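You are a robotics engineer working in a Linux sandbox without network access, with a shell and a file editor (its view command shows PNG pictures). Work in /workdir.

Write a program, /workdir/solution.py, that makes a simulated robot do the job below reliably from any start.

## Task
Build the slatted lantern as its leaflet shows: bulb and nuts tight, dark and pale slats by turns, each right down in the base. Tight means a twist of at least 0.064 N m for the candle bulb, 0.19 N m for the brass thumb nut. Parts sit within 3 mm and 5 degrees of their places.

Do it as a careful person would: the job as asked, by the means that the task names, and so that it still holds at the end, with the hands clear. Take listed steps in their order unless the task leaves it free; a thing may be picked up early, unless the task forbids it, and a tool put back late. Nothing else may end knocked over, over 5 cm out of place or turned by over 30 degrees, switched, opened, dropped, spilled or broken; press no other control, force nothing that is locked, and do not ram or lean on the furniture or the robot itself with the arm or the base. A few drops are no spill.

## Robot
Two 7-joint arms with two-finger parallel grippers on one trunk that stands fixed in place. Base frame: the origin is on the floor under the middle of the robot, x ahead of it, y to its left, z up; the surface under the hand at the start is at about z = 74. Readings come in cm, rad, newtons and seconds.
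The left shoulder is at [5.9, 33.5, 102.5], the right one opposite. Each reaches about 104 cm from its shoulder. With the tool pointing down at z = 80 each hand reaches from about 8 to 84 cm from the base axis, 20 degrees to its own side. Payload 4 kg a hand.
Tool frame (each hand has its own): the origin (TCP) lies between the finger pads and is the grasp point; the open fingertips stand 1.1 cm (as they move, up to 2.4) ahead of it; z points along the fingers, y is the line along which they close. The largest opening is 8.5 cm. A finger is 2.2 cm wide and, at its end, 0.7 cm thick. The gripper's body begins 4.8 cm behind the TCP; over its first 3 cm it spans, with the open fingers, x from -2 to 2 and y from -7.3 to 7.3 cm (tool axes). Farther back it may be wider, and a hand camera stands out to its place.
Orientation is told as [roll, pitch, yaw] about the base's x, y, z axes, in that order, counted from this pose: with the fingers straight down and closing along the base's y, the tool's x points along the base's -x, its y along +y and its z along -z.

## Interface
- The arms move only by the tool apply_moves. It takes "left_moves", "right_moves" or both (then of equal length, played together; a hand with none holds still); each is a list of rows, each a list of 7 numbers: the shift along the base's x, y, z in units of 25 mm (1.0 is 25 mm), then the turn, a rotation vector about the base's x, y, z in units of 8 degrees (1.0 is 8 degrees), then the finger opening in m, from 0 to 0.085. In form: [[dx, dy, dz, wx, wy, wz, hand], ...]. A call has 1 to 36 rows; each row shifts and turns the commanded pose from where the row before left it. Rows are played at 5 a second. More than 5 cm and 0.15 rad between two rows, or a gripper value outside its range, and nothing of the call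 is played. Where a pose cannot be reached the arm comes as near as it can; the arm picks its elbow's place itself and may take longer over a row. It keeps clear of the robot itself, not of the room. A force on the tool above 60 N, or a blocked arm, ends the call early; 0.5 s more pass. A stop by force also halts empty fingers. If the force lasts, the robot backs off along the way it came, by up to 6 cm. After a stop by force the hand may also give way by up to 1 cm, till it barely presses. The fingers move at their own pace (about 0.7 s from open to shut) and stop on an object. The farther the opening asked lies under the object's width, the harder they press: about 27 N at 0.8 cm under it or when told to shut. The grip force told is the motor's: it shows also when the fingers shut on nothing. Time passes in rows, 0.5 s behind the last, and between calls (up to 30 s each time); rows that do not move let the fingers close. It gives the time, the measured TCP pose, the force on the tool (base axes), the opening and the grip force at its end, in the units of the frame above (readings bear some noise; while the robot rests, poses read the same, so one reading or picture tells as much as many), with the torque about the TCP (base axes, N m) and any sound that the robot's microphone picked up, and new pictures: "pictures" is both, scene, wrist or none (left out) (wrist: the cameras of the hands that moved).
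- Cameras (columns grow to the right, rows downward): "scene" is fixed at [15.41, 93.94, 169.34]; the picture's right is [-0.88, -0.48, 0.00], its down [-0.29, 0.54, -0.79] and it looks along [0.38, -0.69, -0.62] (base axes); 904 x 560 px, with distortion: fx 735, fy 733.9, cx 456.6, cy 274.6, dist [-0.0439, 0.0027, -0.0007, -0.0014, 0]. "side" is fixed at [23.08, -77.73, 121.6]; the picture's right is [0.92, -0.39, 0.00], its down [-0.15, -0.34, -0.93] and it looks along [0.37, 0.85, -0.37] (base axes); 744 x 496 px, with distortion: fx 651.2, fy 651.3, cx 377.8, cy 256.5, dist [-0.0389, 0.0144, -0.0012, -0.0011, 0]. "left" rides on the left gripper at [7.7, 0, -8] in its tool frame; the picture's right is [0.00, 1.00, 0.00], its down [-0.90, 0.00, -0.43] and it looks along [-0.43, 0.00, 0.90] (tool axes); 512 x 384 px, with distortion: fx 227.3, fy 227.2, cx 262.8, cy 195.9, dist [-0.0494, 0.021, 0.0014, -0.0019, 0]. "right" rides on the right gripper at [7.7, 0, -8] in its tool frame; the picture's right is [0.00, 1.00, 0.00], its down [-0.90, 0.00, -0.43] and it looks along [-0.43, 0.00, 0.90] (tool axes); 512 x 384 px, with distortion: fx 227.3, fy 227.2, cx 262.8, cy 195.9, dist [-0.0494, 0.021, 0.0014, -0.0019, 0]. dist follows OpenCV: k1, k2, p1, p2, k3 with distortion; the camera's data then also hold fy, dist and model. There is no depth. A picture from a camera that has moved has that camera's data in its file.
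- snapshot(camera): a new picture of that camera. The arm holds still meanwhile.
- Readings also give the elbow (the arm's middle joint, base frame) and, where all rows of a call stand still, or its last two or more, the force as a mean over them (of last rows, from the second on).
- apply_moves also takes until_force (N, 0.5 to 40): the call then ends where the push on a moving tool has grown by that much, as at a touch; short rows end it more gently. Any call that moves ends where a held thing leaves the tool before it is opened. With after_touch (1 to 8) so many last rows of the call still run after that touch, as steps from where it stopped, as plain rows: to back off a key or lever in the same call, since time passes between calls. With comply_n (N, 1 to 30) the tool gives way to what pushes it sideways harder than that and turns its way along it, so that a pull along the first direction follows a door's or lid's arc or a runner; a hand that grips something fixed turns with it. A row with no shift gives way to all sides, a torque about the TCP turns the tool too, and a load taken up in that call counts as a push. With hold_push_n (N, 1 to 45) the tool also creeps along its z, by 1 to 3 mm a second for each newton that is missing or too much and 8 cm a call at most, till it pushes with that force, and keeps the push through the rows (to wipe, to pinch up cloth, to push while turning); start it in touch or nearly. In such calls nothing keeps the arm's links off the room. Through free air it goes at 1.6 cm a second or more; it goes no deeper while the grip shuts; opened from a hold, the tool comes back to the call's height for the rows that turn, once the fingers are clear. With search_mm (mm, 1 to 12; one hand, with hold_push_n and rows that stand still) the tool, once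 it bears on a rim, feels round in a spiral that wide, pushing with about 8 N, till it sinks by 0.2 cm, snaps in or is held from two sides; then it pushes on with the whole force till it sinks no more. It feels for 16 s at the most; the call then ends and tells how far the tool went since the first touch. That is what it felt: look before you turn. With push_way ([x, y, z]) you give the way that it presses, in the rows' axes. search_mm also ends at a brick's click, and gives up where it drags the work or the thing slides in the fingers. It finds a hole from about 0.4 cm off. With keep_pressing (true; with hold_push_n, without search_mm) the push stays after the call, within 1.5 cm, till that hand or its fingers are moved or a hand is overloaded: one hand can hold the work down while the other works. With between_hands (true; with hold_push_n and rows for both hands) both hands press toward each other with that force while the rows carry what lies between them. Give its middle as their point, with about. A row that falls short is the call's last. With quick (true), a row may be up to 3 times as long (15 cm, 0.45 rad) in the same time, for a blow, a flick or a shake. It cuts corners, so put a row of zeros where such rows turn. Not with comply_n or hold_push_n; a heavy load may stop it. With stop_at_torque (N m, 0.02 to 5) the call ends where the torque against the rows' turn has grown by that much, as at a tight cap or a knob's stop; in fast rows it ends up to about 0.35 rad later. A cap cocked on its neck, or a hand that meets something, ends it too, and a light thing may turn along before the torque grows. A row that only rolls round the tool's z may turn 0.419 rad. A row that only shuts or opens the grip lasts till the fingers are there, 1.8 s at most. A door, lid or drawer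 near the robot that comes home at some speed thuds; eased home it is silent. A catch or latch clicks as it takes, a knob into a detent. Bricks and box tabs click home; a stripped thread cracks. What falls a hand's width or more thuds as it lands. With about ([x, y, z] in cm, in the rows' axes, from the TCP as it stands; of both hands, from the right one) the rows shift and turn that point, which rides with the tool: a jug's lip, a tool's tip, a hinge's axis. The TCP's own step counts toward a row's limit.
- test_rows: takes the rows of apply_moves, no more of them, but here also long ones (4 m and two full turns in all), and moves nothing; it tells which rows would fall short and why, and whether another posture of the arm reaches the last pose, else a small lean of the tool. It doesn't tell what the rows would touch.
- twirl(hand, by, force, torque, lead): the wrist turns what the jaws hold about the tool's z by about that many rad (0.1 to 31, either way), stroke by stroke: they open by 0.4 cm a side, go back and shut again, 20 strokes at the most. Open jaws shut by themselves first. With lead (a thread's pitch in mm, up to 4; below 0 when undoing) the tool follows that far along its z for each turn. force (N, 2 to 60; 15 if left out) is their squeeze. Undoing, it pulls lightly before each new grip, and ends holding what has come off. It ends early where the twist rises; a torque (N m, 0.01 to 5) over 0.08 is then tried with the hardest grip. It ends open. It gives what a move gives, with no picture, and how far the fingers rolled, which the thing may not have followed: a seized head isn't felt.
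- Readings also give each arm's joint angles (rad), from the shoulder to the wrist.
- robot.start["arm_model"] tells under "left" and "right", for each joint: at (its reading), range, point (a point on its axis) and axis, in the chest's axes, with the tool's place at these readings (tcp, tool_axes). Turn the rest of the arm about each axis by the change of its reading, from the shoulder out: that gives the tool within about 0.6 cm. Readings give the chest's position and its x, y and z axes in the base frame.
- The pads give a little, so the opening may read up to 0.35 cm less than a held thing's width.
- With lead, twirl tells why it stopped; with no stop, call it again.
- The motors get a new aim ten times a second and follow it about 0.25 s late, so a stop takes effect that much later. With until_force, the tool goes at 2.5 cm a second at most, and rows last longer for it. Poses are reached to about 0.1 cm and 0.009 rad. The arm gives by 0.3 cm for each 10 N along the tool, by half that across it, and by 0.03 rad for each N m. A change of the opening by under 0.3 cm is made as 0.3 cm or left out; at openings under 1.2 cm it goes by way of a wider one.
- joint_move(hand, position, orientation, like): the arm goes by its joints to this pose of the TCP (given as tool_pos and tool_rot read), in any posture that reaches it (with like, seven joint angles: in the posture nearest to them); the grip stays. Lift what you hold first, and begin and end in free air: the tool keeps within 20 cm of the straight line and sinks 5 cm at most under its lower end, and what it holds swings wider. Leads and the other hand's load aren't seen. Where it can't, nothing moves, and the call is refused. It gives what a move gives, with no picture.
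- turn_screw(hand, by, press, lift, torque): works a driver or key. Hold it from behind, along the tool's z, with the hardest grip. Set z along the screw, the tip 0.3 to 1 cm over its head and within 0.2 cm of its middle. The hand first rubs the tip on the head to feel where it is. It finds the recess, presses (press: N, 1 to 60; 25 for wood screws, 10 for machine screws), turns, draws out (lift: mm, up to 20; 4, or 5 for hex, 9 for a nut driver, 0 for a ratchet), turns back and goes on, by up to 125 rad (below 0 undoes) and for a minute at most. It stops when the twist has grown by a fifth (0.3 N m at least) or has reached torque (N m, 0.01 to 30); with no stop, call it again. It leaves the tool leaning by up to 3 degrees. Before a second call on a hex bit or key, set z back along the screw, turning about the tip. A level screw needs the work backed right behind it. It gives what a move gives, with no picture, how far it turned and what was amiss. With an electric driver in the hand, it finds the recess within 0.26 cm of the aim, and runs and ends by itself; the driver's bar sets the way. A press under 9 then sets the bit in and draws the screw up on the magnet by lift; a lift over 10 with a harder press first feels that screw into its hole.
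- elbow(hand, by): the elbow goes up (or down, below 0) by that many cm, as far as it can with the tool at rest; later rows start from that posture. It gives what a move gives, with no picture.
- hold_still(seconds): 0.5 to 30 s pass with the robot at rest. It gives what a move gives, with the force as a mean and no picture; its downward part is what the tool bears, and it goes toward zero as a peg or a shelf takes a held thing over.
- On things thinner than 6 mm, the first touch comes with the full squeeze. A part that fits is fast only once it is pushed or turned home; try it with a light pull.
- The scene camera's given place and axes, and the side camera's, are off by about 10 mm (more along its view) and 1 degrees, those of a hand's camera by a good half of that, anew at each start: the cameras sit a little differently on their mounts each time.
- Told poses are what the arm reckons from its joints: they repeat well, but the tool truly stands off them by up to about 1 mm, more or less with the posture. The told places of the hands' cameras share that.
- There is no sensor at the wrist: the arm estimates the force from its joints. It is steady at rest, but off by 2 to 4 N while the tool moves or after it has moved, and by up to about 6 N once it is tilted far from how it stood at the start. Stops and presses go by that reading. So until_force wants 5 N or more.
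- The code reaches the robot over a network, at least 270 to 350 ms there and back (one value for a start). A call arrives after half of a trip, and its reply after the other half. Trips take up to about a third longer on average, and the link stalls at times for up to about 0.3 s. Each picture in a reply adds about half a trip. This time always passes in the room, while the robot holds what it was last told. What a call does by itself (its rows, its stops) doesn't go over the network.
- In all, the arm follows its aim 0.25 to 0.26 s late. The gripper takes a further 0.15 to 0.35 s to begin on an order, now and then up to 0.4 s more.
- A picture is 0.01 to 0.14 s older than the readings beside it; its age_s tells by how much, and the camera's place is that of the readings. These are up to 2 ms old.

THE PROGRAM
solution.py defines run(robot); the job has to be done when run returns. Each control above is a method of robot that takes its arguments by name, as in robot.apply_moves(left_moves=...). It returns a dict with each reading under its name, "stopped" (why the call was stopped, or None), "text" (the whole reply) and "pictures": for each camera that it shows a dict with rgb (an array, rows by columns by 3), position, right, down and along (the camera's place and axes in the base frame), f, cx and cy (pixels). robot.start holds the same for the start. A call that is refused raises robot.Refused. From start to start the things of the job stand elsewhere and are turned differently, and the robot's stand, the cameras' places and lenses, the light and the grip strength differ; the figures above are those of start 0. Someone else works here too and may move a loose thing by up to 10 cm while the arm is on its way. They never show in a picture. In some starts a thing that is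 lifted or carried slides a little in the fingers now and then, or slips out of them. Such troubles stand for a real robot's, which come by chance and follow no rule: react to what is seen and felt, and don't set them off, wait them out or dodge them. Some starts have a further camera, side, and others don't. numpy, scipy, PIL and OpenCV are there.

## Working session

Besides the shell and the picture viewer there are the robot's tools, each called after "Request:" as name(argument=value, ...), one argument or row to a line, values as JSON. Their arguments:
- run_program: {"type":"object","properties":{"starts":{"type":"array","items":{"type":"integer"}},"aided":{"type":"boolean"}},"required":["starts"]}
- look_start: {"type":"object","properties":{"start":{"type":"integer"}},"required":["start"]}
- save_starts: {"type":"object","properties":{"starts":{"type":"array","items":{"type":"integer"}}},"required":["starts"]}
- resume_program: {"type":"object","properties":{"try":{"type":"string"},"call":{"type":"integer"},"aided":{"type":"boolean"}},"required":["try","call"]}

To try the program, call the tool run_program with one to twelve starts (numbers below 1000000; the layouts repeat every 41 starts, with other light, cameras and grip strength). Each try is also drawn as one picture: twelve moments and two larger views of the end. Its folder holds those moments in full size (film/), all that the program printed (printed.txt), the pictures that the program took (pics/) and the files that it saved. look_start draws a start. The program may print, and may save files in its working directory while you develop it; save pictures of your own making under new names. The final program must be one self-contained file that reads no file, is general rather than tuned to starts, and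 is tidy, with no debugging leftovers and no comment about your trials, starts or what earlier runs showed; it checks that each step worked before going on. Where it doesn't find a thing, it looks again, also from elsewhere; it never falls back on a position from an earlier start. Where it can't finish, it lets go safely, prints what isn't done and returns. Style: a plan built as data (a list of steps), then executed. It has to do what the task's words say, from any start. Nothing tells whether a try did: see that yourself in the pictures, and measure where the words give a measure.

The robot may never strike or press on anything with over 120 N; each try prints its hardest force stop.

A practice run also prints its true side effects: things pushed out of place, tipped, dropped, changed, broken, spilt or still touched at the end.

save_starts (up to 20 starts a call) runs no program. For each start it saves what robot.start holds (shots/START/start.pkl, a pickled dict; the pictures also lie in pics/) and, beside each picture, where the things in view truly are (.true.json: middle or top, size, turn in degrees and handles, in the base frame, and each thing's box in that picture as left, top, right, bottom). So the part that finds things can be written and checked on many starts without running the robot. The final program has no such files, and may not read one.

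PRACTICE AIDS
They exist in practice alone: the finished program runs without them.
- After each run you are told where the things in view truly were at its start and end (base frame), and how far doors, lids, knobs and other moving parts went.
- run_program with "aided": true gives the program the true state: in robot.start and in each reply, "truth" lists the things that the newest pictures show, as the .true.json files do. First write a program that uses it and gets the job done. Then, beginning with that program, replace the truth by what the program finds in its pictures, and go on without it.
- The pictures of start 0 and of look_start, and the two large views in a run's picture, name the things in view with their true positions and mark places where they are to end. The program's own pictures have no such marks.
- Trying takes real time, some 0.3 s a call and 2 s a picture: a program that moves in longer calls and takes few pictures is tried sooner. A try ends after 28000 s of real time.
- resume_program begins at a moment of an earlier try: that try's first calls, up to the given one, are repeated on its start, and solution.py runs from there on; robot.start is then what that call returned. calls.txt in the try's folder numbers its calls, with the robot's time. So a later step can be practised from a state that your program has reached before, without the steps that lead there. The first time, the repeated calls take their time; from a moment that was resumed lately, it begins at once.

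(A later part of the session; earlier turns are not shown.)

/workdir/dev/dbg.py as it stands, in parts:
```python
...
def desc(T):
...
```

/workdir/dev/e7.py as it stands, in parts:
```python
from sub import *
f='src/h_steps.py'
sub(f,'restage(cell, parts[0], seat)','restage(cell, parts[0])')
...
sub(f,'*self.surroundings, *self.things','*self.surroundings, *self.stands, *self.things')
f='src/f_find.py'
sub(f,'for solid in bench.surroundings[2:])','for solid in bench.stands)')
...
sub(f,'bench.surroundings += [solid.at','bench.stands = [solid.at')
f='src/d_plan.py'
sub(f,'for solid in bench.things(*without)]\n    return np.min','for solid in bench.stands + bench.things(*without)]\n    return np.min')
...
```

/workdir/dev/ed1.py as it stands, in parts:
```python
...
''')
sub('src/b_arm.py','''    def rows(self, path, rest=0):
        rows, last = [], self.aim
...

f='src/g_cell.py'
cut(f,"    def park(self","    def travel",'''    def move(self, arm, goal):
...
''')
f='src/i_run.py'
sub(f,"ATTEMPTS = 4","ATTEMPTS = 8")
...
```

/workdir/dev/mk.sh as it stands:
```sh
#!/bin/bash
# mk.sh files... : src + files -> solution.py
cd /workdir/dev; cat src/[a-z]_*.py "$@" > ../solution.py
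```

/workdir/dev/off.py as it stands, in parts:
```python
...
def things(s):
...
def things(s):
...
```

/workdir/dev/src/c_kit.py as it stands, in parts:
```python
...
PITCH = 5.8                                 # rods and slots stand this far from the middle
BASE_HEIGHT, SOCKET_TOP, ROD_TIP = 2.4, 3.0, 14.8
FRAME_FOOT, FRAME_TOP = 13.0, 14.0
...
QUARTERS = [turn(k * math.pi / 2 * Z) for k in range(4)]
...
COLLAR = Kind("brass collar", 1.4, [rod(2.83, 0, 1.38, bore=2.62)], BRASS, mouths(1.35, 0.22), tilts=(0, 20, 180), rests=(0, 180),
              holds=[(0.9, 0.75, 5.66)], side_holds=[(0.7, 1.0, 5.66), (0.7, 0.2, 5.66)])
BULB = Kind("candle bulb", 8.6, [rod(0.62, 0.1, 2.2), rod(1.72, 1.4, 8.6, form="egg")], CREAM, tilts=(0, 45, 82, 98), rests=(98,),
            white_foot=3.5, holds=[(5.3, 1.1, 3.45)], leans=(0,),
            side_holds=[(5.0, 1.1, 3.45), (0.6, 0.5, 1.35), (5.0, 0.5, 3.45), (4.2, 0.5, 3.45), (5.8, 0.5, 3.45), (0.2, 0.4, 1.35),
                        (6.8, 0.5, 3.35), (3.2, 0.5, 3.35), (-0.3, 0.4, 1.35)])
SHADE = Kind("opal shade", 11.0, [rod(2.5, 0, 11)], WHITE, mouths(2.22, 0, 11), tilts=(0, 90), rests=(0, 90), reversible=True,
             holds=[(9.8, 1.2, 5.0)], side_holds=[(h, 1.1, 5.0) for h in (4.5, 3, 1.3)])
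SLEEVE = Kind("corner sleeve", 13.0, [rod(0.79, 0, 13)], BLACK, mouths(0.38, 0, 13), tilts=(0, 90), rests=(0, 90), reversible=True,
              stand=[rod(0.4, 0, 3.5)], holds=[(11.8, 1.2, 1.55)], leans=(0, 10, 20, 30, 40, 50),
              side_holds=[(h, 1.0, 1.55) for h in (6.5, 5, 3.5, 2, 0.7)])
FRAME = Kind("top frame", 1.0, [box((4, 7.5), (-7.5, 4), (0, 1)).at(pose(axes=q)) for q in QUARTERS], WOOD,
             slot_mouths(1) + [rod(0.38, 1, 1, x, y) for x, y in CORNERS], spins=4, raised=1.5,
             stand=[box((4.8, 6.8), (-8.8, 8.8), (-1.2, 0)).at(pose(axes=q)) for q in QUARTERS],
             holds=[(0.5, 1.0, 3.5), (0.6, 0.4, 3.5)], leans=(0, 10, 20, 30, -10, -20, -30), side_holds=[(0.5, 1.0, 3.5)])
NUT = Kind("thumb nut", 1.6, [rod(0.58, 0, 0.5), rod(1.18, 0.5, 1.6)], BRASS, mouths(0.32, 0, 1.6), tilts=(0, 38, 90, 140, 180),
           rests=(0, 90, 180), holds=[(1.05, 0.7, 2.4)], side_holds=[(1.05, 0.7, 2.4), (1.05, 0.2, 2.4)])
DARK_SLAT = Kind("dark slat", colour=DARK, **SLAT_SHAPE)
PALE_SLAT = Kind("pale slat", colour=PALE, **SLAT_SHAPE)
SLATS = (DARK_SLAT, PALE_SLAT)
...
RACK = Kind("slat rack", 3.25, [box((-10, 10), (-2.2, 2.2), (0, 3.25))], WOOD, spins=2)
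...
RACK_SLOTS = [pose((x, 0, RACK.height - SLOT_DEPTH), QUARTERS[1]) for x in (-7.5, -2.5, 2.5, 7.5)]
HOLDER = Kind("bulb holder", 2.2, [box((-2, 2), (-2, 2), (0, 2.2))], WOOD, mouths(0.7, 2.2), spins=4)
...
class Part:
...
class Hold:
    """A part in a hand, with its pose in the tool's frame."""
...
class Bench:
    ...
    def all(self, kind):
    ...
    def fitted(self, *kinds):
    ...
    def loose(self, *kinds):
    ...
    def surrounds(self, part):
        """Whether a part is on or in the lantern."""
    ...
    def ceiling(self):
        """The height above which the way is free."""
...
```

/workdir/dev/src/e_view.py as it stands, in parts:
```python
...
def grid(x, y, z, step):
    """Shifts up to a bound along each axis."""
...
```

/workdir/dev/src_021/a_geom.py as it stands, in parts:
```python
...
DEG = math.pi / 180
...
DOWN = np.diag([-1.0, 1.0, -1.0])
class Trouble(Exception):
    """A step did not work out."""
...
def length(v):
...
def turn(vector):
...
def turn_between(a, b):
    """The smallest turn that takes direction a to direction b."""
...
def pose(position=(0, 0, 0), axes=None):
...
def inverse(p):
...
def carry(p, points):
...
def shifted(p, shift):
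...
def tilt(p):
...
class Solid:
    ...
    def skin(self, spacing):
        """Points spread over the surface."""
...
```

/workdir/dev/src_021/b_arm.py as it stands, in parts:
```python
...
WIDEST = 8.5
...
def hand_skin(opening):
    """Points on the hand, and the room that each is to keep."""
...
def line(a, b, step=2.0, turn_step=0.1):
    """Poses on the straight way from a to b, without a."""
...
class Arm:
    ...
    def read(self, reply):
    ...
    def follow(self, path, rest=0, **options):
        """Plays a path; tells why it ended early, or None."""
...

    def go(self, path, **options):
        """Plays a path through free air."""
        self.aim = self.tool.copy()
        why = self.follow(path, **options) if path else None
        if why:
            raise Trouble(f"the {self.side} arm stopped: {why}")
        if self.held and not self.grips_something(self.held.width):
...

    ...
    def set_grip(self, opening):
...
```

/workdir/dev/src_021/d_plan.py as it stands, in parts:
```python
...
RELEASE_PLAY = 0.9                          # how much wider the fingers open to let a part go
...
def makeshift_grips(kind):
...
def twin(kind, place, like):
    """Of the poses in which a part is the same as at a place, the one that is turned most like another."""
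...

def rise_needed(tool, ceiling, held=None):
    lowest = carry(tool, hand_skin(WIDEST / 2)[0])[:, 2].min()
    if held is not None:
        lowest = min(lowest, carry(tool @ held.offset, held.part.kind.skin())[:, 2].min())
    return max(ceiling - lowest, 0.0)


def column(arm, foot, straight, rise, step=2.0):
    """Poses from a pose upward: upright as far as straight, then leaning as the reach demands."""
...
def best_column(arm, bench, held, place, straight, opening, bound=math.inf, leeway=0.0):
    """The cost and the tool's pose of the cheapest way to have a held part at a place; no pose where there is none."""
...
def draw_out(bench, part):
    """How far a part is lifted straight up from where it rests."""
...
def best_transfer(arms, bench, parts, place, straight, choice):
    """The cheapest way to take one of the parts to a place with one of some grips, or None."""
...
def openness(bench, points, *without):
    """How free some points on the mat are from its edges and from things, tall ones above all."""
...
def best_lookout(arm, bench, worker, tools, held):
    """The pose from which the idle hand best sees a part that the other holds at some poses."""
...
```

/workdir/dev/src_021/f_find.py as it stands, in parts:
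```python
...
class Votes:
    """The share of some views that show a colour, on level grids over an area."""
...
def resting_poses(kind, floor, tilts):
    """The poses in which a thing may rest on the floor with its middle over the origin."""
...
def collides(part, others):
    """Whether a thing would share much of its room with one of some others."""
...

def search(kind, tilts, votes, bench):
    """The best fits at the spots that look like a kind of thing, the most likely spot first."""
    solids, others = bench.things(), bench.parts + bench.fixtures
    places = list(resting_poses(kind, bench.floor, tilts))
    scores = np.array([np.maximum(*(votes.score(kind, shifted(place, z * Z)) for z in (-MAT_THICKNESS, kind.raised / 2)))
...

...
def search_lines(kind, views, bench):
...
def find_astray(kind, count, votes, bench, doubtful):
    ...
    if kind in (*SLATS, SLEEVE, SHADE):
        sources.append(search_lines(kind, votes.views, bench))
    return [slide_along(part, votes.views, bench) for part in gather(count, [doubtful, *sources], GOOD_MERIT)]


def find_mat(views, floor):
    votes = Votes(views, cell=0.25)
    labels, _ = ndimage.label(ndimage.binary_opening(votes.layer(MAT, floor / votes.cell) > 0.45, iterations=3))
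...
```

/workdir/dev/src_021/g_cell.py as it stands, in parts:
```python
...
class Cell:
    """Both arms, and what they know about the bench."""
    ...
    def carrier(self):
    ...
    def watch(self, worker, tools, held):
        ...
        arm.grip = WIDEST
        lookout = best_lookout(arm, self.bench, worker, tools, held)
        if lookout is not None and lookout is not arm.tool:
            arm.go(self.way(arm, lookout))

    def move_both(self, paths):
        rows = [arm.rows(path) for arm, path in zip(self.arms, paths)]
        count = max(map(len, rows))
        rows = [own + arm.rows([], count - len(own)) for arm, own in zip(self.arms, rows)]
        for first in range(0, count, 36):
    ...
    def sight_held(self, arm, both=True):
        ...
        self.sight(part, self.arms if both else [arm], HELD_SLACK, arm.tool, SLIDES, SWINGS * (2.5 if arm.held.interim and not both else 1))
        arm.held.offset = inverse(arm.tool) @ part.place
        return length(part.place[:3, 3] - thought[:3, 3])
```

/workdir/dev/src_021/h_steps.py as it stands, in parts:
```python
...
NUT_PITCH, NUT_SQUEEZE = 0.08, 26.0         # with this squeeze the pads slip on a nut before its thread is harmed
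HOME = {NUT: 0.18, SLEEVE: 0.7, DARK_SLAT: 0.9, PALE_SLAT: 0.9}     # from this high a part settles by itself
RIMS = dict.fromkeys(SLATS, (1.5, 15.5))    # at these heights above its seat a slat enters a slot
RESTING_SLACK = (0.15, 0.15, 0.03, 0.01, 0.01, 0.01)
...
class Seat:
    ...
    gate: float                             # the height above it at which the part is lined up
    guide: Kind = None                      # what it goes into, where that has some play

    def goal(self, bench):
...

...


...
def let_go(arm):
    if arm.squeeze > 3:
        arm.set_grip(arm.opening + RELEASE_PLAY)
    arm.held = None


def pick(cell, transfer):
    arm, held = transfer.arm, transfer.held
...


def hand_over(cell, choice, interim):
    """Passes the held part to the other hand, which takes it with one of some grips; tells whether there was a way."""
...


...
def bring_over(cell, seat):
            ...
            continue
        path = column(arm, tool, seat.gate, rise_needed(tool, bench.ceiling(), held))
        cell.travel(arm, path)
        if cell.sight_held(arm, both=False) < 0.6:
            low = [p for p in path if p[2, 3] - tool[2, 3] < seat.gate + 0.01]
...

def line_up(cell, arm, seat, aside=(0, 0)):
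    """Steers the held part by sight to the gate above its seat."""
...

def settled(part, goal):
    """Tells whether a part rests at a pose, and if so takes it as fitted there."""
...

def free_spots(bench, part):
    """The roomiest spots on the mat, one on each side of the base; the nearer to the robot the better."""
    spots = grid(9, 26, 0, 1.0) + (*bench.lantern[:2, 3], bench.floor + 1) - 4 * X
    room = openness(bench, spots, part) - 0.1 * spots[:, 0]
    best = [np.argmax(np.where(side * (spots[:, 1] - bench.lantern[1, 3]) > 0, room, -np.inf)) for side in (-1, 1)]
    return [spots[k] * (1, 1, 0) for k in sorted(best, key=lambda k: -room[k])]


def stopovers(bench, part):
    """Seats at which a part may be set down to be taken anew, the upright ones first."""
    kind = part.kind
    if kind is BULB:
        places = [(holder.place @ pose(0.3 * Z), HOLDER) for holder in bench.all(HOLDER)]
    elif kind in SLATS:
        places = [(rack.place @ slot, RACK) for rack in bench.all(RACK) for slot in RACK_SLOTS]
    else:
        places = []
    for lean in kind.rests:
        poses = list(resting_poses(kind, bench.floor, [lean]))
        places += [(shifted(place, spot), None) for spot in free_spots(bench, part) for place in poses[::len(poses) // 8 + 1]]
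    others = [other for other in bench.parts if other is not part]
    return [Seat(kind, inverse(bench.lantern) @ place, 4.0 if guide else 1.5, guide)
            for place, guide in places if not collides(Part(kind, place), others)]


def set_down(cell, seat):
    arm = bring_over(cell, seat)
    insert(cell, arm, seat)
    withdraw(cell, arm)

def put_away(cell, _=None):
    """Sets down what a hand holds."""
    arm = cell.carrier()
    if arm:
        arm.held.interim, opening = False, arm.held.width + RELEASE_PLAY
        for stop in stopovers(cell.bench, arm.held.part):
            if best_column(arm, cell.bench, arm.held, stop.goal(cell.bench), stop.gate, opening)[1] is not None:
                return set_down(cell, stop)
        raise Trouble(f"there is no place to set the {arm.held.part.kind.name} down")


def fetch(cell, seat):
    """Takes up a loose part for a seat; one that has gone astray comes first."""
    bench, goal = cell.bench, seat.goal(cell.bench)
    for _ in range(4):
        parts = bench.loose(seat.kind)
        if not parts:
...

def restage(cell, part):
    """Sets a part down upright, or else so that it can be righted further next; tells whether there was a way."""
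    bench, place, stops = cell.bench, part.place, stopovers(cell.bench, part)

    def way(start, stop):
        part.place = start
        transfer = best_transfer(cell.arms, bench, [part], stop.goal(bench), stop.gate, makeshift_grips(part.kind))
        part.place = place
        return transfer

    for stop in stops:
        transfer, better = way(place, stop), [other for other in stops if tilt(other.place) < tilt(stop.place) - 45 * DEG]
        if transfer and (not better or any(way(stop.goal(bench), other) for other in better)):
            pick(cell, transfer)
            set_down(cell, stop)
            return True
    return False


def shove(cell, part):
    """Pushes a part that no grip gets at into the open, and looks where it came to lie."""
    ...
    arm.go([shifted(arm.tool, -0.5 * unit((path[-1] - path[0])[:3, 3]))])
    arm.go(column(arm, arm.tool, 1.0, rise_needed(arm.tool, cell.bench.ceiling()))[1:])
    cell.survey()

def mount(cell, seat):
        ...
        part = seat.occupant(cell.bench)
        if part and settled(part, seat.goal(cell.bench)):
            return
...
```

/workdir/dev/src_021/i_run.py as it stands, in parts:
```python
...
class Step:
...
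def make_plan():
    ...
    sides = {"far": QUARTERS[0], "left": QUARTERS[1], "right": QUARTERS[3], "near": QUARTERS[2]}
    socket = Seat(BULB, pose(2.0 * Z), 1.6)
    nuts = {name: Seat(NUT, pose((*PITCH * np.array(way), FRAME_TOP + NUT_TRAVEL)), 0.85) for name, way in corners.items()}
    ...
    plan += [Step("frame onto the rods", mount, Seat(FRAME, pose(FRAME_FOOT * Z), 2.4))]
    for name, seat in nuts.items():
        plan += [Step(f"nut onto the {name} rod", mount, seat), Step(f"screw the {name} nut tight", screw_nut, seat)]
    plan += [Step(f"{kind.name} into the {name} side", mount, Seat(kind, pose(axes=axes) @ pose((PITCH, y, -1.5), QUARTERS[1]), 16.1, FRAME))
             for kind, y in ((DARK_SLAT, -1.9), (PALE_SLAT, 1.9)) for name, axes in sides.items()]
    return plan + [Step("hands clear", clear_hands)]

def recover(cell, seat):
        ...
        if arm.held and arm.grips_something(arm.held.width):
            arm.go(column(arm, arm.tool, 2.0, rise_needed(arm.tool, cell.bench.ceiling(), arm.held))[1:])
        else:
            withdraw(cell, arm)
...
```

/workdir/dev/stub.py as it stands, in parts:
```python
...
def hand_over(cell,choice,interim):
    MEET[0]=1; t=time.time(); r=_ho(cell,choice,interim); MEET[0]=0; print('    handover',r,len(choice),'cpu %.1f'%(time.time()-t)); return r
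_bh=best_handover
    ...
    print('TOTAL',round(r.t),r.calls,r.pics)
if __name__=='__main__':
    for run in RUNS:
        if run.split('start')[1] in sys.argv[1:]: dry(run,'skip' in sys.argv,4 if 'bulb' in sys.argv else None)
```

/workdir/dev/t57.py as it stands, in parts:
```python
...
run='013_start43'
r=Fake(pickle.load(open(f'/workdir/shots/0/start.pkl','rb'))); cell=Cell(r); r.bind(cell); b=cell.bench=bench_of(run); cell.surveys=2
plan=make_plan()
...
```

```bash
cd /workdir/dev; cp -r src src_022pre; cat > e1.py <<'EOF'
from sub import *
# arm
sub('src/b_arm.py','''    def go(self, path, **options):
        """Plays a path through free air."""
        self.aim = self.tool.copy()
        why = self.follow(path, **options) if path else None
        if why:
''','''    def go(self, path, exact=True):
        """Plays a path through free air; unless it is to be exact, the arm may fall short of its end."""
        self.aim = self.tool.copy()
        why = self.follow(path) if path else None
        if why and (exact or self.reply["stopped"]):
''')
sub('src/g_cell.py','''        lookout = best_lookout(arm, self.bench, worker, tools, held)
        if lookout is not None and lookout is not arm.tool:
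            arm.go(self.way(arm, lookout))
''','''        lookout = best_lookout(arm, self.bench, worker, tools, held)
        if lookout is not None and lookout is not arm.tool:
            arm.go(self.way(arm, lookout), exact=False)

    def lift(self, arm, straight=2.0):
        """Raises a hand, with what it holds, to where the way is free."""
        arm.go(column(arm, arm.tool, straight, rise_needed(arm.tool, self.bench.ceiling(), arm.held))[1:], exact=False)
''')
sub('src/g_cell.py','''        arm.held.offset = inverse(arm.tool) @ part.place
''','''        if part.kind in SLATS:                  # the pads keep a slat from spinning
            part.place = pose(part.place[:3, 3], turn_between(thought[:3, 2], part.place[:3, 2]) @ thought[:3, :3])
        arm.held.offset = inverse(arm.tool) @ part.place
''')
sub('src/d_plan.py','''def rise_needed(tool, ceiling, held=None):
    lowest = carry(tool, hand_skin(WIDEST / 2)[0])[:, 2].min()
    if held is not None:
        lowest = min(lowest, carry(tool @ held.offset, held.part.kind.skin())[:, 2].min())
    return max(ceiling - lowest, 0.0)
''','''def lowest(tool, held=None):
    """The height of the lowest point of a hand and of what it holds."""
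    load = [] if held is None else [carry(held.offset, held.part.kind.skin())]
    return carry(tool, np.vstack([hand_skin(WIDEST / 2)[0], *load]))[:, 2].min()


def rise_needed(tool, ceiling, held=None):
    return max(ceiling - lowest(tool, held), 0.0)
''')
# steps
f='src/h_steps.py'
sub(f,'''HOME = {NUT: 0.18, SLEEVE: 0.7, DARK_SLAT: 0.9, PALE_SLAT: 0.9}     # from this high a part settles by itself
''','''THREAD_PULL = 6.0                           # N; a nut that hangs back harder than this is on its thread
ASIDES = 0.12 * np.array([0 * X, 0 * X, Y, -Y, X, -X, 2 * Y, -2 * Y])      # where a part that catches is tried, in turn
''')
sub(f,'''    guide: Kind = None                      # what it goes into, where that has some play
''','''    home: float = 0.9                       # the height above it from which the part settles by itself
    search: float = 0.0                     # how widely a part that has caught may feel for its way, in mm
    guide: Kind = None                      # what it goes into, where that has some play
''')
sub(f,'''    if arm.squeeze > 3:
        arm.set_grip''','''    if arm.held or arm.squeeze > 3:
        arm.set_grip''')
cut(f,'def pick(cell, transfer):','def hand_over(','''def is_on_thread(arm):
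    """Tells by a short lift whether the hand holds a nut that has caught its thread; such a nut is set back."""
    if arm.held.part.kind is not NUT:
        return False
    start = arm.aim = arm.tool.copy()
    arm.follow([shifted(start, 0.8 * Z)], rest=2)
    caught = arm.force[2] < -THREAD_PULL
    if caught:
        arm.follow(line(arm.aim, start, 0.3))
    return caught


def pick(cell, transfer):
    arm, part = transfer.arm, transfer.held.part
    close_in(cell, arm, transfer.held, transfer.pick, transfer.opening)
    take_hold(arm, transfer.held)
    if cell.bench.surrounds(part) and is_on_thread(arm):
        let_go(arm)
        part.seat = part.place
        raise Trouble("the nut is on its thread already")
    cell.lift(arm, draw_out(cell.bench, part))


''')
sub(f,'''        path = column(arm, tool, seat.gate, rise_needed(tool, bench.ceiling(), held))
        cell.travel(arm, path)
''','''        held.offset = inverse(tool) @ twin(seat.kind, tool @ held.offset, seat.goal(bench))
        path = column(arm, tool, seat.gate, rise_needed(tool, bench.ceiling(), held))
        cell.travel(arm, path)
''')
cut(f,'def line_up(','def settled(','''def line_up(cell, arm, seat, aside):
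    """Steers the held part by sight to the gate above its seat, or a little aside from that."""
    for _ in range(3):
        cell.sight_held(arm)
        goal = above(seat.goal(cell.bench), seat.gate) @ pose(aside)
        miss = length(goal[:2, 3] - arm.load()[:2, 3])
        steer(arm, goal)
        if miss < 0.3:
            break


def sink(cell, arm, seat, bound):
    """Lowers the lined-up part and tells whether it got home. Where it catches under a height, it feels for its way."""
    for force in 8, 11, 11, 11:
        lower(arm, seat.goal(cell.bench), force)
        cell.sight_held(arm)
        *miss, short = (arm.load() - seat.goal(cell.bench))[:3, 3]
        if short < seat.home:
            return length((*miss, 2 * min(short, 0))) < 0.8
        if not seat.search or short > bound or tilt(arm.load()) > 4 * DEG:
            break
        arm.follow([], rest=2, hold_push_n=10, search_mm=seat.search, push_way=[0, 0, -1])
        arm.aim, bound = arm.tool.copy(), short - 0.4
    return False


def insert(cell, arm, seat):
    """Lines the held part up and lowers it till it is home; where it catches, it is lifted and tried again."""
    for trial, aside in enumerate(ASIDES):
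        line_up(cell, arm, seat, aside)
        if sink(cell, arm, seat, math.inf if trial else seat.gate - 0.8) or is_on_thread(arm):
            return
        height = (arm.load() - seat.goal(cell.bench))[2, 3]
        arm.go(line(arm.tool, shifted(arm.tool, max(seat.gate - height, 0.3) * Z)))
    raise Trouble(f"the {seat.kind.name} does not go into its place")


def withdraw(cell, arm):
    let_go(arm)
    cell.lift(arm)


''')
cut(f,'def free_spots(','def set_down(','''def free_spots(bench, part):
    """The roomiest spots on the mat on each side of the base, and those along its near edge."""
    spots = grid(9, 26, 0, 1.0) + (*bench.lantern[:2, 3], bench.floor + 1) - 4 * X
    room = openness(bench, spots, part) - 0.1 * spots[:, 0]
    zones = [(side * (spots[:, 1] - bench.lantern[1, 3]) > 0) & (spots[:, 0] < spots[:, 0].min() + depth)
             for side, depth in product((-1, 1), (math.inf, 0.5))]
    best = {np.argmax(np.where(zone, room, -np.inf)) for zone in zones}
    return [spots[k] * (1, 1, 0) for k in sorted(best, key=lambda k: -room[k])]


def stopovers(bench, part, makeshifts=()):
    """Seats at which a part may be set down to be taken anew: the upright ones first, and last some makeshift poses."""
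    kind, spots = part.kind, free_spots(bench, part)
    if kind is BULB:
        places = [(holder.place @ pose(0.3 * Z), HOLDER) for holder in bench.all(HOLDER)]
    elif kind in SLATS:
        places = [(rack.place @ slot, RACK) for rack in bench.all(RACK) for slot in RACK_SLOTS]
    else:
        places = []
    for place in [next(resting_poses(kind, bench.floor, [lean])) for lean in kind.rests] + list(makeshifts):
        yaws = (0,) if abs(place[2, 2]) > 0.999 else range(0, 360, 45)
        places += [(pose(spot, turn(yaw * DEG * Z)) @ place, None) for spot, yaw in product(spots, yaws)]
    others = [other for other in bench.parts if other is not part]
    return [Seat(kind, inverse(bench.lantern) @ place, 4.0 if guide else 1.5, guide=guide)
            for place, guide in places if not collides(Part(kind, place), others)]


''')
cut(f,'def put_away(','def fetch(','''def put_away(cell, _=None):
    """Sets down what a hand holds; failing all else, just as it sits in the fingers."""
    arm, bench = cell.carrier(), cell.bench
    if arm:
        held, upright_tool = arm.held, pose(axes=DOWN)
        held.interim = False
        as_held = shifted(upright_tool, (bench.floor + 0.6 - lowest(upright_tool, held)) * Z) @ held.offset
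        for stop in stopovers(bench, held.part, [as_held]):
            if best_column(arm, bench, held, stop.goal(bench), stop.gate, held.width + RELEASE_PLAY)[1] is not None:
                return set_down(cell, stop)
        raise Trouble(f"there is no place to set the {held.part.kind.name} down")


''')
sub(f,'''    for _ in range(4):
        parts = bench.loose(seat.kind)''','''    for _ in range(6):
        parts = bench.loose(seat.kind)''')
cut(f,'def restage(','def shove(','''def restage(cell, part):
    """Sets a part down upright, or else as it can best be righted from; tells whether there was a way."""
    bench, choice, stops = cell.bench, makeshift_grips(part.kind), stopovers(cell.bench, part)
    costs = np.array([[cost + best_column(arm, bench, Hold(part, inverse(grip), width), stop.goal(bench), stop.gate, width + RELEASE_PLAY)[0]
                       for arm, (cost, grip, width) in product(cell.arms, choice)] for stop in stops])
    onward = np.array([0.0 if tilt(stop.place) < 10 * DEG else math.inf for stop in stops])
    for _ in range(3):
        onward = np.minimum(onward, (costs + (costs + onward[:, None]).min(0)).min(1) + 10)
    for stop in [stops[k] for k in np.argsort(onward + costs.min(1)) if onward[k] < math.inf]:
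        transfer = best_transfer(cell.arms, bench, [part], stop.goal(bench), stop.gate, choice)
        if transfer:
            pick(cell, transfer)
            set_down(cell, stop)
            return True
    return False


''')
sub(f,'''    arm.go(column(arm, arm.tool, 1.0, rise_needed(arm.tool, cell.bench.ceiling()))[1:])
    cell.survey()''','''    cell.lift(arm, 1.0)
    cell.survey()''')
sub(f,'''        if part and settled(part, seat.goal(cell.bench)):''','''        if part and (part.seat is not None or settled(part, seat.goal(cell.bench))):''')
f='src/i_run.py'
cut(f,'    socket = Seat(BULB','    for name, seat in nuts.items():','''    socket = Seat(BULB, pose(2.0 * Z), gate=1.6, home=0.35, search=4)
    sleeves = {name: Seat(SLEEVE, pose((*PITCH * np.array(way), 0)), gate=ROD_TIP + 0.5, home=0.7, search=4)
               for name, way in corners.items()}
    nuts = {name: Seat(NUT, pose((*PITCH * np.array(way), FRAME_TOP + NUT_TRAVEL)), gate=0.85, home=0.18, search=3)
            for name, way in corners.items()}
    plan = [Step("find the parts", find_parts),
            Step("collar over the socket", mount, Seat(COLLAR, pose(), gate=3.6, home=0.35, search=4)),
            Step("bulb into the socket", mount, socket),
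            Step("screw the bulb tight", screw_bulb, socket),
            Step("shade into the collar", mount, Seat(SHADE, pose(0.25 * Z), gate=10.2, home=0.35, search=4, guide=COLLAR))]
    plan += [Step(f"sleeve onto the {name} rod", mount, seat) for name, seat in sleeves.items()]
    plan += [Step("frame onto the rods", mount, Seat(FRAME, pose(FRAME_FOOT * Z), gate=2.4, home=0.35, search=4))]
''')
sub(f,'''    plan += [Step(f"{kind.name} into the {name} side", mount, Seat(kind, pose(axes=axes) @ pose((PITCH, y, -1.5), QUARTERS[1]), 16.1, FRAME))
''','''    plan += [Step(f"{kind.name} into the {name} side", mount,
                  Seat(kind, pose(axes=axes) @ pose((PITCH, y, -1.5), QUARTERS[1]), gate=16.1, guide=FRAME))
''')
sub(f,'''            arm.go(column(arm, arm.tool, 2.0, rise_needed(arm.tool, cell.bench.ceiling(), arm.held))[1:])
''','''            cell.lift(arm)
''')
f='src/f_find.py'
sub(f,'''def search(kind, tilts, votes, bench):
    """The best fits at the spots that look like a kind of thing, the most likely spot first."""
    solids, others = bench.things(), bench.parts + bench.fixtures
    places = list(resting_poses(kind, bench.floor, tilts))''','''def search(kind, tilts, votes, bench, height=0.0):
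    """The best fits at the spots that look like a kind of thing at a height above the mat, the most likely spot first."""
    solids, others = bench.things(), bench.parts + bench.fixtures
    places = list(resting_poses(kind, bench.floor + height, tilts))''')
sub(f,'''        sources.append(search_lines(kind, votes.views, bench))
''','''        sources.append(search_lines(kind, votes.views, bench))
    if kind in (COLLAR, NUT):
        over_lantern = Votes(votes.views, [(middle - 8, middle + 8) for middle in bench.lantern[:2, 3]])
        sources += [islice(search(kind, kind.tilts, over_lantern, bench, BASE_HEIGHT + height), 3)
                    for height in (0, FRAME_TOP)[:1 + len(bench.fitted(FRAME))]]
''')
EOF
python e1.py; grep -n "def pose" -A8 src/a_geom.py; grep -n "def turned" -A6 src/a_geom.py; grep -n "\.go(" src/*.py | grep -v "go(\[" | grep "=" ; cat off.py
```

```text
58:def pose(position=(0, 0, 0), axes=None):
59-    result = np.eye(4)
60-    result[:3, 3] = position
61-    if axes is not None:
62-        result[:3, :3] = axes
63-    return result
64-
65-
66-def inverse(p):
78:def turned(p, vector, about):
79-    return pose(about, turn(vector)) @ pose(-np.asarray(about)) @ p
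80-
81-
82-def gap_between(a, b):
83-    """Distance and angle between two poses."""
84-    return length(a[:3, 3] - b[:3, 3]), length(turn_vector(a[:3, :3] @ b[:3, :3].T))
src/g_cell.py:64:            arm.go(self.way(arm, lookout), exact=False)
src/g_cell.py:68:        arm.go(column(arm, arm.tool, straight, rise_needed(arm.tool, self.bench.ceiling(), arm.held))[1:], exact=False)
import pickle,sys,json,glob,time,os
for f in sorted(glob.glob('/workdir/dev/src/[a-z]_*.py')): exec(compile(open(f).read(),f,'exec'))
exec(open('/workdir/dev/truthbench.py').read())
from PIL import Image, ImageDraw
np.set_printoptions(precision=2,suppress=True,linewidth=200)
def things(s):
    th={}
    for f in glob.glob(f'/workdir/shots/{s%41}/pics/*.true.json'):
        for t in json.load(open(f))['things']: th[(t['name'],tuple(t['centre']))]=t
    return list(th.values())
def loadview(f,lens=np.eye(4),opening=8.5):
    f=f.replace('.png',''); d=json.load(open(f+'.json')); d['rgb']=np.array(Image.open(f+'.png').convert('RGB'))
    v=View(d,lens); v.name=f; v.opening=opening; rescreen(v); return v
def rescreen(v):
    tool=v.told@inverse(CAMERA_MOUNT); v.screens=[s.at(tool) for s,_ in hand_solids(v.opening)[:14]]
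def survey(run):
    out=[];L={}
    for side in ('left','right'):
        V=[loadview(f) for f in sorted(glob.glob(f'/workdir/runs/{run}/pics/*_{side}.png'))[1:8]]
        c=f'/workdir/dev/cache/{run}_{side}.npy'
        if os.path.exists(c): e=np.load(c); e=e if e.ndim==2 else pose(e[:3],turn(e[3:]))
        else: e=calibrate(V); np.save(c,e)
        for v in V: v.place=v.told@e
        for v in V: v.side=side
        out+=V;L[side]=e
    return out,L
def overlay(view,items,zoom=4,pad=12,solids=(),size=None):
    P=[]
    for kind,place in items:
        t=Trace(kind,place,view,solids)
        if len(t.points): P.append(t.laid(place)[1])
    if not P: return None
    P=np.vstack(P); lo=np.floor(P.min(0)-pad).astype(int); hi=np.ceil(P.max(0)+pad).astype(int)
    if size: zoom=size/(hi-lo).max()
    im=Image.fromarray(view.rgb).crop((*lo,*hi)); im=im.resize((int(im.width*zoom),int(im.height*zoom)),Image.BICUBIC); d=ImageDraw.Draw(im)
    for p in (P-lo+0.5)*zoom: d.rectangle([p[0]-.6,p[1]-.6,p[0]+.6,p[1]+.6],fill=(255,0,0))
    return im
def sheet(ims,out,cols):
    ims=[i for i in ims if i is not None]
    w=max(i.width for i in ims);h=max(i.height for i in ims)
    W=Image.new('RGB',(cols*w,((len(ims)+cols-1)//cols)*h))
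    for k,i in enumerate(ims):W.paste(i,((k%cols)*w,(k//cols)*h))
    W.save('/workdir/v/'+out)
def desc(T):
    s,y=swing_and_yaw(T[:3,:3]); return f'{T[:3,3].round(1)} yaw {y/DEG:.0f} lean {length(s)/DEG:.0f}'
RUNS=[f'006_start{s}' for s in (0,6,19,22)]+[f'013_start{s}' for s in (42,43,48,51,52,54,62,66,74,76,80,81)]
def truth_of_run(run):
    return things(int(run.split('start')[1]))
T81=[('brass collar',(51.7,32.1,75.9),0,0),('opal shade',(67.2,20.1,80.7),0,0),('candle bulb',(65.7,-14.3,77.0),71,98)]
_things=things
def things(s):
    if s%41!=40: return _things(s)
    return [t for t in _things(4) if t['name'] not in [n for n,*_ in T81]]+[dict(name=n,centre=list(c),yaw=y,tilt=t) for n,c,y,t in T81]
def survey2(run):
    V,L=survey(run)
    for W in (V[:7],V[7:]):
        m=mat_colour(W,75)
        for v in W: v.white=m
    return V,L

def vec(T): return np.r_[T[:3,3],turn_vector(T[:3,:3])/DEG]
def survey3(run):
    V,L=survey2(run); M=np.load(f'/workdir/dev/cache/{run}_true.npy')
    for k,v in enumerate(V): v.place=v.told@M[k//7]
    return V
def agree(kind,place,views,solids,reach=3,sig=1.3):
    a=w=0
    for t in traces(kind,place,views,solids):
        _,px,n=t.laid(place); o,s=t.match(px,n,reach); a+=(t.weight*s*np.exp(-(o/sig)**2)).sum(); w+=t.weight.sum()
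    return a/(w+1e-6)
def csearch(f,p,steps,rounds=3):
    p=dict(p); best=f(p)
    for r in range(rounds):
        for k in steps:
            for d in (1,-1):
                while True:
                    q=dict(p); q[k]+=d*steps[k]/2**r; v=f(q)
                    if v>best: best,p=v,q
                    else: break
        print({k:round(float(v),3) for k,v in p.items()},round(best,3),flush=True)
    return p
```

```bash
cd /workdir/dev; export OMP_NUM_THREADS=1; ( timeout 550 python t56.py 013_start43 > o1.txt 2>&1 & timeout 550 python stub.py 0 > o2.txt 2>&1; wait ); cut -c1-200 o1.txt; grep -c . o2.txt; grep -E "TROUBLE|TOTAL|!!|Error|=====" o2.txt; tail -5 o2.txt
```

```text
102
===== 006_start0 [67.04  1.06 77.55]
TOTAL 1550 430 192
    put  [61.2 -1.5 94.4] yaw 90 lean 25 | watch [51.6  1.7 99. ] yaw -15 lean 35
      cpu 1.0 sim 51
  hands clear
      cpu 0.1 sim 11
TOTAL 1550 430 192
```

```bash
cd /workdir/dev; export OMP_NUM_THREADS=1; ( timeout 400 python -u t56.py 013_start43 > o1.txt 2>&1 ; wait ); cut -c1-200 o1.txt
```

```text
013_start43 nut onto the far left rod [47.67 17.23 75.73] 178.19943961779768
    pick left [46.3 16.4 76.5] yaw 30 lean 58 held [ 1.6  0.  -0.7] yaw 0 lean 120 open 4.2 cost 2.36
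    put  [60.7 20.9 77.7] yaw -0 lean 30 | watch [52.4 13.9 86.8] yaw 45 lean 35
    pick left [57.4 20.9 77.9] yaw -0 lean 45 held [1.5 0.  2.6] yaw 0 lean 45 open 4.2 cost 0.43
    put  [59.  22.4 77.5] yaw 90 lean 45 | watch [50.9 12.9 92.5] yaw 45 lean 20
    pick left [58.5 20.9 77.9] yaw 0 lean 15 held [-0.4  0.   2.7] yaw 0 lean 15 open 4.2 cost 0.19
    put  [72.3 11.6 94.4] yaw 15 lean 15 | watch [ 68.8  -3.  105.6] yaw 75 lean 35
  cpu 152.80578207969666
013_start43 nut onto the far right rod [47.67 17.23 75.73] 178.19943961779768
    pick left [46.3 16.4 76.5] yaw 30 lean 58 held [ 1.6  0.  -0.7] yaw 0 lean 120 open 4.2 cost 2.36
    put  [60.7 20.9 77.7] yaw -0 lean 30 | watch [52.4 13.9 86.8] yaw 45 lean 35
    pick left [57.4 20.9 77.9] yaw -0 lean 45 held [1.5 0.  2.6] yaw 0 lean 45 open 4.2 cost 0.43
    put  [59.  22.4 77.5] yaw 90 lean 45 | watch [50.9 12.9 92.5] yaw 45 lean 20
    pick left [58.4 20.9 78. ] yaw 0 lean 20 held [-0.6  0.   2.8] yaw 0 lean 20 open 4.2 cost 0.36
    put  [72.2  0.1 94.5] yaw -0 lean 20 | watch [ 68.8 -14.6 105.6] yaw 75 lean 35
  cpu 154.20916748046875
013_start43 nut onto the near left rod [47.67 17.23 75.73] 178.19943961779768
    pick left [46.3 16.4 76.5] yaw 30 lean 58 held [ 1.6  0.  -0.7] yaw 0 lean 120 open 4.2 cost 2.36
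    put  [60.7 20.9 77.7] yaw -0 lean 30 | watch [52.4 13.9 86.8] yaw 45 lean 35
```

```bash
cd /workdir/dev; export OMP_NUM_THREADS=1; cat > t60.py <<'EOF'
# put_away from odd holds, in the stub
exec(open('stub.py').read().split("if __name__=='__main__':\n    for run")[0])
import random
random.seed(1)
for kind in (NUT,COLLAR,SLEEVE,SHADE,BULB,DARK_SLAT,FRAME):
  for n in range(3):
    r=Fake(pickle.load(open(f'/workdir/shots/0/start.pkl','rb'))); cell=Cell(r); r.bind(cell); b=cell.bench=bench_of('006_start0'); cell.surveys=2
    part=b.loose(kind)[0]; cost,grip,width=random.choice(makeshift_grips(kind)); arm=random.choice(cell.arms)
    arm.go(line(arm.tool,shifted(arm.tool,8*Z)))
    arm.set_grip(width-SQUEEZE); arm.held=Hold(part,inverse(grip),width,True); part.place=arm.load()
    print(kind.name,arm.side,desc(grip),width); t0=time.time()
    try: put_away(cell); print('      ->',part.place[:3,3],tilt(part.place)/DEG)
    except Trouble as e: print('  TROUBLE',e)
    print('      cpu %.1f'%(time.time()-t0))
EOF
ls /workdir/runs/021_start138/stock_*; ( timeout 500 python -u t60.py > o1.txt 2>&1 & timeout 500 python -u t50.py 021_start138 > o2.txt 2>&1; wait ); cut -c1-160 o1.txt; cut -c1-200 o2.txt | tail -30
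```

```text
/workdir/runs/021_start138/stock_0021.pkl
/workdir/runs/021_start138/stock_0558.pkl
/workdir/runs/021_start138/stock_0591.pkl
/workdir/runs/021_start138/stock_0701.pkl
/workdir/runs/021_start138/stock_0803.pkl
/workdir/runs/021_start138/stock_0836.pkl
/workdir/runs/021_start138/stock_0929.pkl
/workdir/runs/021_start138/stock_1028.pkl
thumb nut left [1.4 0.  2.6] yaw 0 lean 45 2.4
    put  [57.6 15.1 77.5] yaw 180 lean 45 | watch [59.   3.7 92.5] yaw 90 lean 20
      -> [59.04 15.06 75.15] 0.0
      cpu 0.6
thumb nut left [-1.6  0.   1.9] yaw 0 lean 60 2.4
    put  [58.2 15.1 77.6] yaw 180 lean 30 | watch [62.1  5.4 86.7] yaw 105 lean 35
      -> [60.04 15.06 76.33] 90.0
      cpu 0.8
thumb nut right [1.5 0.  2.6] yaw 0 lean 45 2.4
    put  [57.6 14.7 77.5] yaw -165 lean 45 | watch [64.7 24.9 92.5] yaw -120 lean 20
      -> [59.04 15.06 75.15] 0.0
      cpu 0.6
brass collar right [-0.5  0.   2.4] yaw 0 lean 15 5.66
    put  [58.6 14.9 77.2] yaw 15 lean 15 | watch [64.7 24.9 92.4] yaw -120 lean 20
      -> [59.04 15.06 75.15] 0.0
      cpu 0.6
brass collar left [-0.7  0.   2.3] yaw 0 lean 45 5.66
    put  [58.4 14.9 77.2] yaw 15 lean 45 | watch [62.   4.  92.4] yaw 105 lean 20
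      -> [59.04 15.06 75.15] 0.0
      cpu 0.6
brass collar left [-0.9  0.   2.4] yaw 0 lean 30 5.66
    put  [58.2 14.8 77.2] yaw 15 lean 30 | watch [62.   4.  92.4] yaw 105 lean 20
      -> [59.04 15.06 75.15] 0.0
      cpu 0.5
corner sleeve right [-2.   0.   4.2] yaw 0 lean 60 1.55
    put  [57.3 14.1 79. ] yaw 30 lean 60 | watch [56.5 24.7 89.4] yaw -75 lean 35
      -> [59.04 15.06 75.15] 0.0
      cpu 0.6
corner sleeve left [ 1.8  0.  -0.3] yaw 0 lean 135 1.55
    put  [57.2 15.1 88.1] yaw 0 lean 45 | watch [59.  -0.1 92.4] yaw 90 lean 35
      -> [59.04 15.06 75.15] 0.0
      cpu 0.4
corner sleeve right [-1.8  0.   0.7] yaw 0 lean 90 1.55
    put  [53.2 15.1 77.4] yaw -0 lean 0 | watch [62.1 24.9 92.8] yaw -120 lean 20
      -> [52.54 15.06 75.94] 90.0
      cpu 0.8
opal shade left [0.5 0.  2.2] yaw 0 lean 150 5.0
    put  [64.6 16.8 83.7] yaw 30 lean 30 | watch [65.   1.9 91.8] yaw 90 lean 35
      -> [65.04 17.06 75.15] 0.0
      cpu 0.7
opal shade left [0.7 0.  0.6] yaw 0 lean 135 5.0
    put  [64.4 16.9 85.2] yaw 15 lean 45 | watch [65.   1.9 91.8] yaw 90 lean 35
      -> [65.04 17.06 75.15] 0.0
      cpu 0.7
opal shade right [-0.   0.   0.3] yaw 143 lean 180 5.0
    put  [ 72.  -13.9  85.5] yaw -45 lean 0 | watch [58.9 -6.3 91.8] yaw -30 lean 35
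      -> [ 72.04 -13.94  75.15] 0.0
      cpu 1.0
candle bulb left [1.  0.  5.6] yaw 0 lean 60 3.45
    put  [ 60.5 -13.2  80.8] yaw 165 lean 60 | watch [ 61.5 -24.8  96.2] yaw 90 lean 20
      -> [ 61.53 -13.45  75.53] 0.7738263792045293
      cpu 0.6
candle bulb left [1.1 0.  5.3] yaw 0 lean 75 3.45
    put  [59.5 15.1 77.7] yaw 180 lean 23 | watch [50.5 11.5 89.9] yaw 30 lean 20
      -> [54.09 15.06 77.61] 98.0
      cpu 0.5
candle bulb left [0.5 0.  7.5] yaw 0 lean 15 3.45
    put  [ 61.2 -13.1  82.8] yaw 135 lean 16 | watch [ 61.5 -24.8  96.2] yaw 90 lean 20
      -> [ 61.53 -13.45  75.53] 0.7738263792045293
      cpu 1.1
dark slat left [ 0.  0. 15.] yaw 0 lean 0 0.5
    put  [59.  15.1 90.5] yaw 0 lean 0 | watch [54.1  6.4 91.4] yaw 60 lean 35
      -> [59.04 15.06 75.75] 0.0
      cpu 0.4
dark slat left [-0.8  0.   2.2] yaw 0 lean 150 0.5
    put  [59.  15.1 90.1] yaw 0 lean 0 | watch [57.4  5.4 97.7] yaw 75 lean 35
      -> [57.29 15.06 91.87] 150.0
      cpu 0.4
dark slat right [-0.  -1.2 17.3] yaw 90 lean 60 3.2
    put  [47.3  8.8 76.3] yaw 135 lean 30 | watch [59.7 15.  88.7] yaw -105 lean 35
      -> [59.52 -3.42 75.4 ] 90.0
      cpu 0.7
top frame left [-0.   5.8 -1.4] yaw 143 lean 180 3.5
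  TROUBLE there is no place to set the top frame down
      cpu 0.1
top frame left [-1.1 -5.8  2.2] yaw 0 lean 60 3.5
    put  [59.  15.1 84. ] yaw 135 lean 0 | watch [50.7  5.2 95. ] yaw 45 lean 20
      -> [55.96 10.01 82.24] 59.99999999999999
      cpu 0.5
top frame right [ 0.  -5.8  1.8] yaw 0 lean 0 3.5
    put  [ 72.  -13.9  77.6] yaw 0 lean 0 | watch [70.2 -1.3 89.1] yaw -75 lean 20
      -> [72.04 -8.19 76.15] 0.0
      cpu 0.4
021_start138 558 cpu 41 nuts 4 FALSE dark slat [ 64.89 -36.28  84.42] tilt 2 merit 0.75 | FALSE dark slat [ 64.9  -31.28  84.41] tilt 3 merit 0.66 | FALSE dark slat [ 55.98 -21.35  84.35] tilt 1 merit
021_start138 591 cpu 1 nuts 4 FALSE dark slat [ 64.91 -31.28  84.39] tilt 2 merit 0.70 | FALSE dark slat [ 64.91 -36.29  84.37] tilt 3 merit 0.68 | FALSE dark slat [ 55.93 -21.23  84.38] tilt 2 merit 
021_start138 701 cpu 1 nuts 4 FALSE dark slat [ 64.91 -36.31  84.38] tilt 3 merit 0.76 | FALSE dark slat [ 55.93 -21.27  84.39] tilt 3 merit 0.65 | FALSE dark slat [ 55.93 -31.32  83.87] tilt 2 merit 
021_start138 803 cpu 1 nuts 4 FALSE dark slat [ 64.91 -36.31  84.41] tilt 3 merit 0.75 | FALSE dark slat [ 64.92 -31.31  84.4 ] tilt 3 merit 0.69 | FALSE dark slat [ 55.93 -31.32  83.84] tilt 3 merit 
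021_start138 836 cpu 1 nuts 4 FALSE dark slat [ 64.91 -31.3   84.37] tilt 3 merit 0.69 | FALSE dark slat [ 64.9  -36.3   84.38] tilt 3 merit 0.66 | FALSE dark slat [ 55.93 -21.28  84.4 ] tilt 3 merit 
021_start138 929 cpu 1 nuts 4 FALSE dark slat [ 64.91 -36.31  84.37] tilt 3 merit 0.76 | FALSE dark slat [ 55.93 -21.29  84.39] tilt 3 merit 0.66 | FALSE dark slat [ 55.93 -31.32  83.87] tilt 2 merit 
021_start138 1028 cpu 2 nuts 4 FALSE dark slat [ 64.89 -36.31  84.4 ] tilt 3 merit 0.76 | FALSE dark slat [ 64.91 -31.31  84.39] tilt 3 merit 0.69 | FALSE dark slat [ 55.91 -31.33  83.84] tilt 3 merit
```

```bash
cd /workdir/dev; ./mk.sh dbg.py; rm -rf src_022; cp -r src src_022; python -c "import ast;ast.parse(open('/workdir/solution.py').read())"
```

```text
(no output)
```

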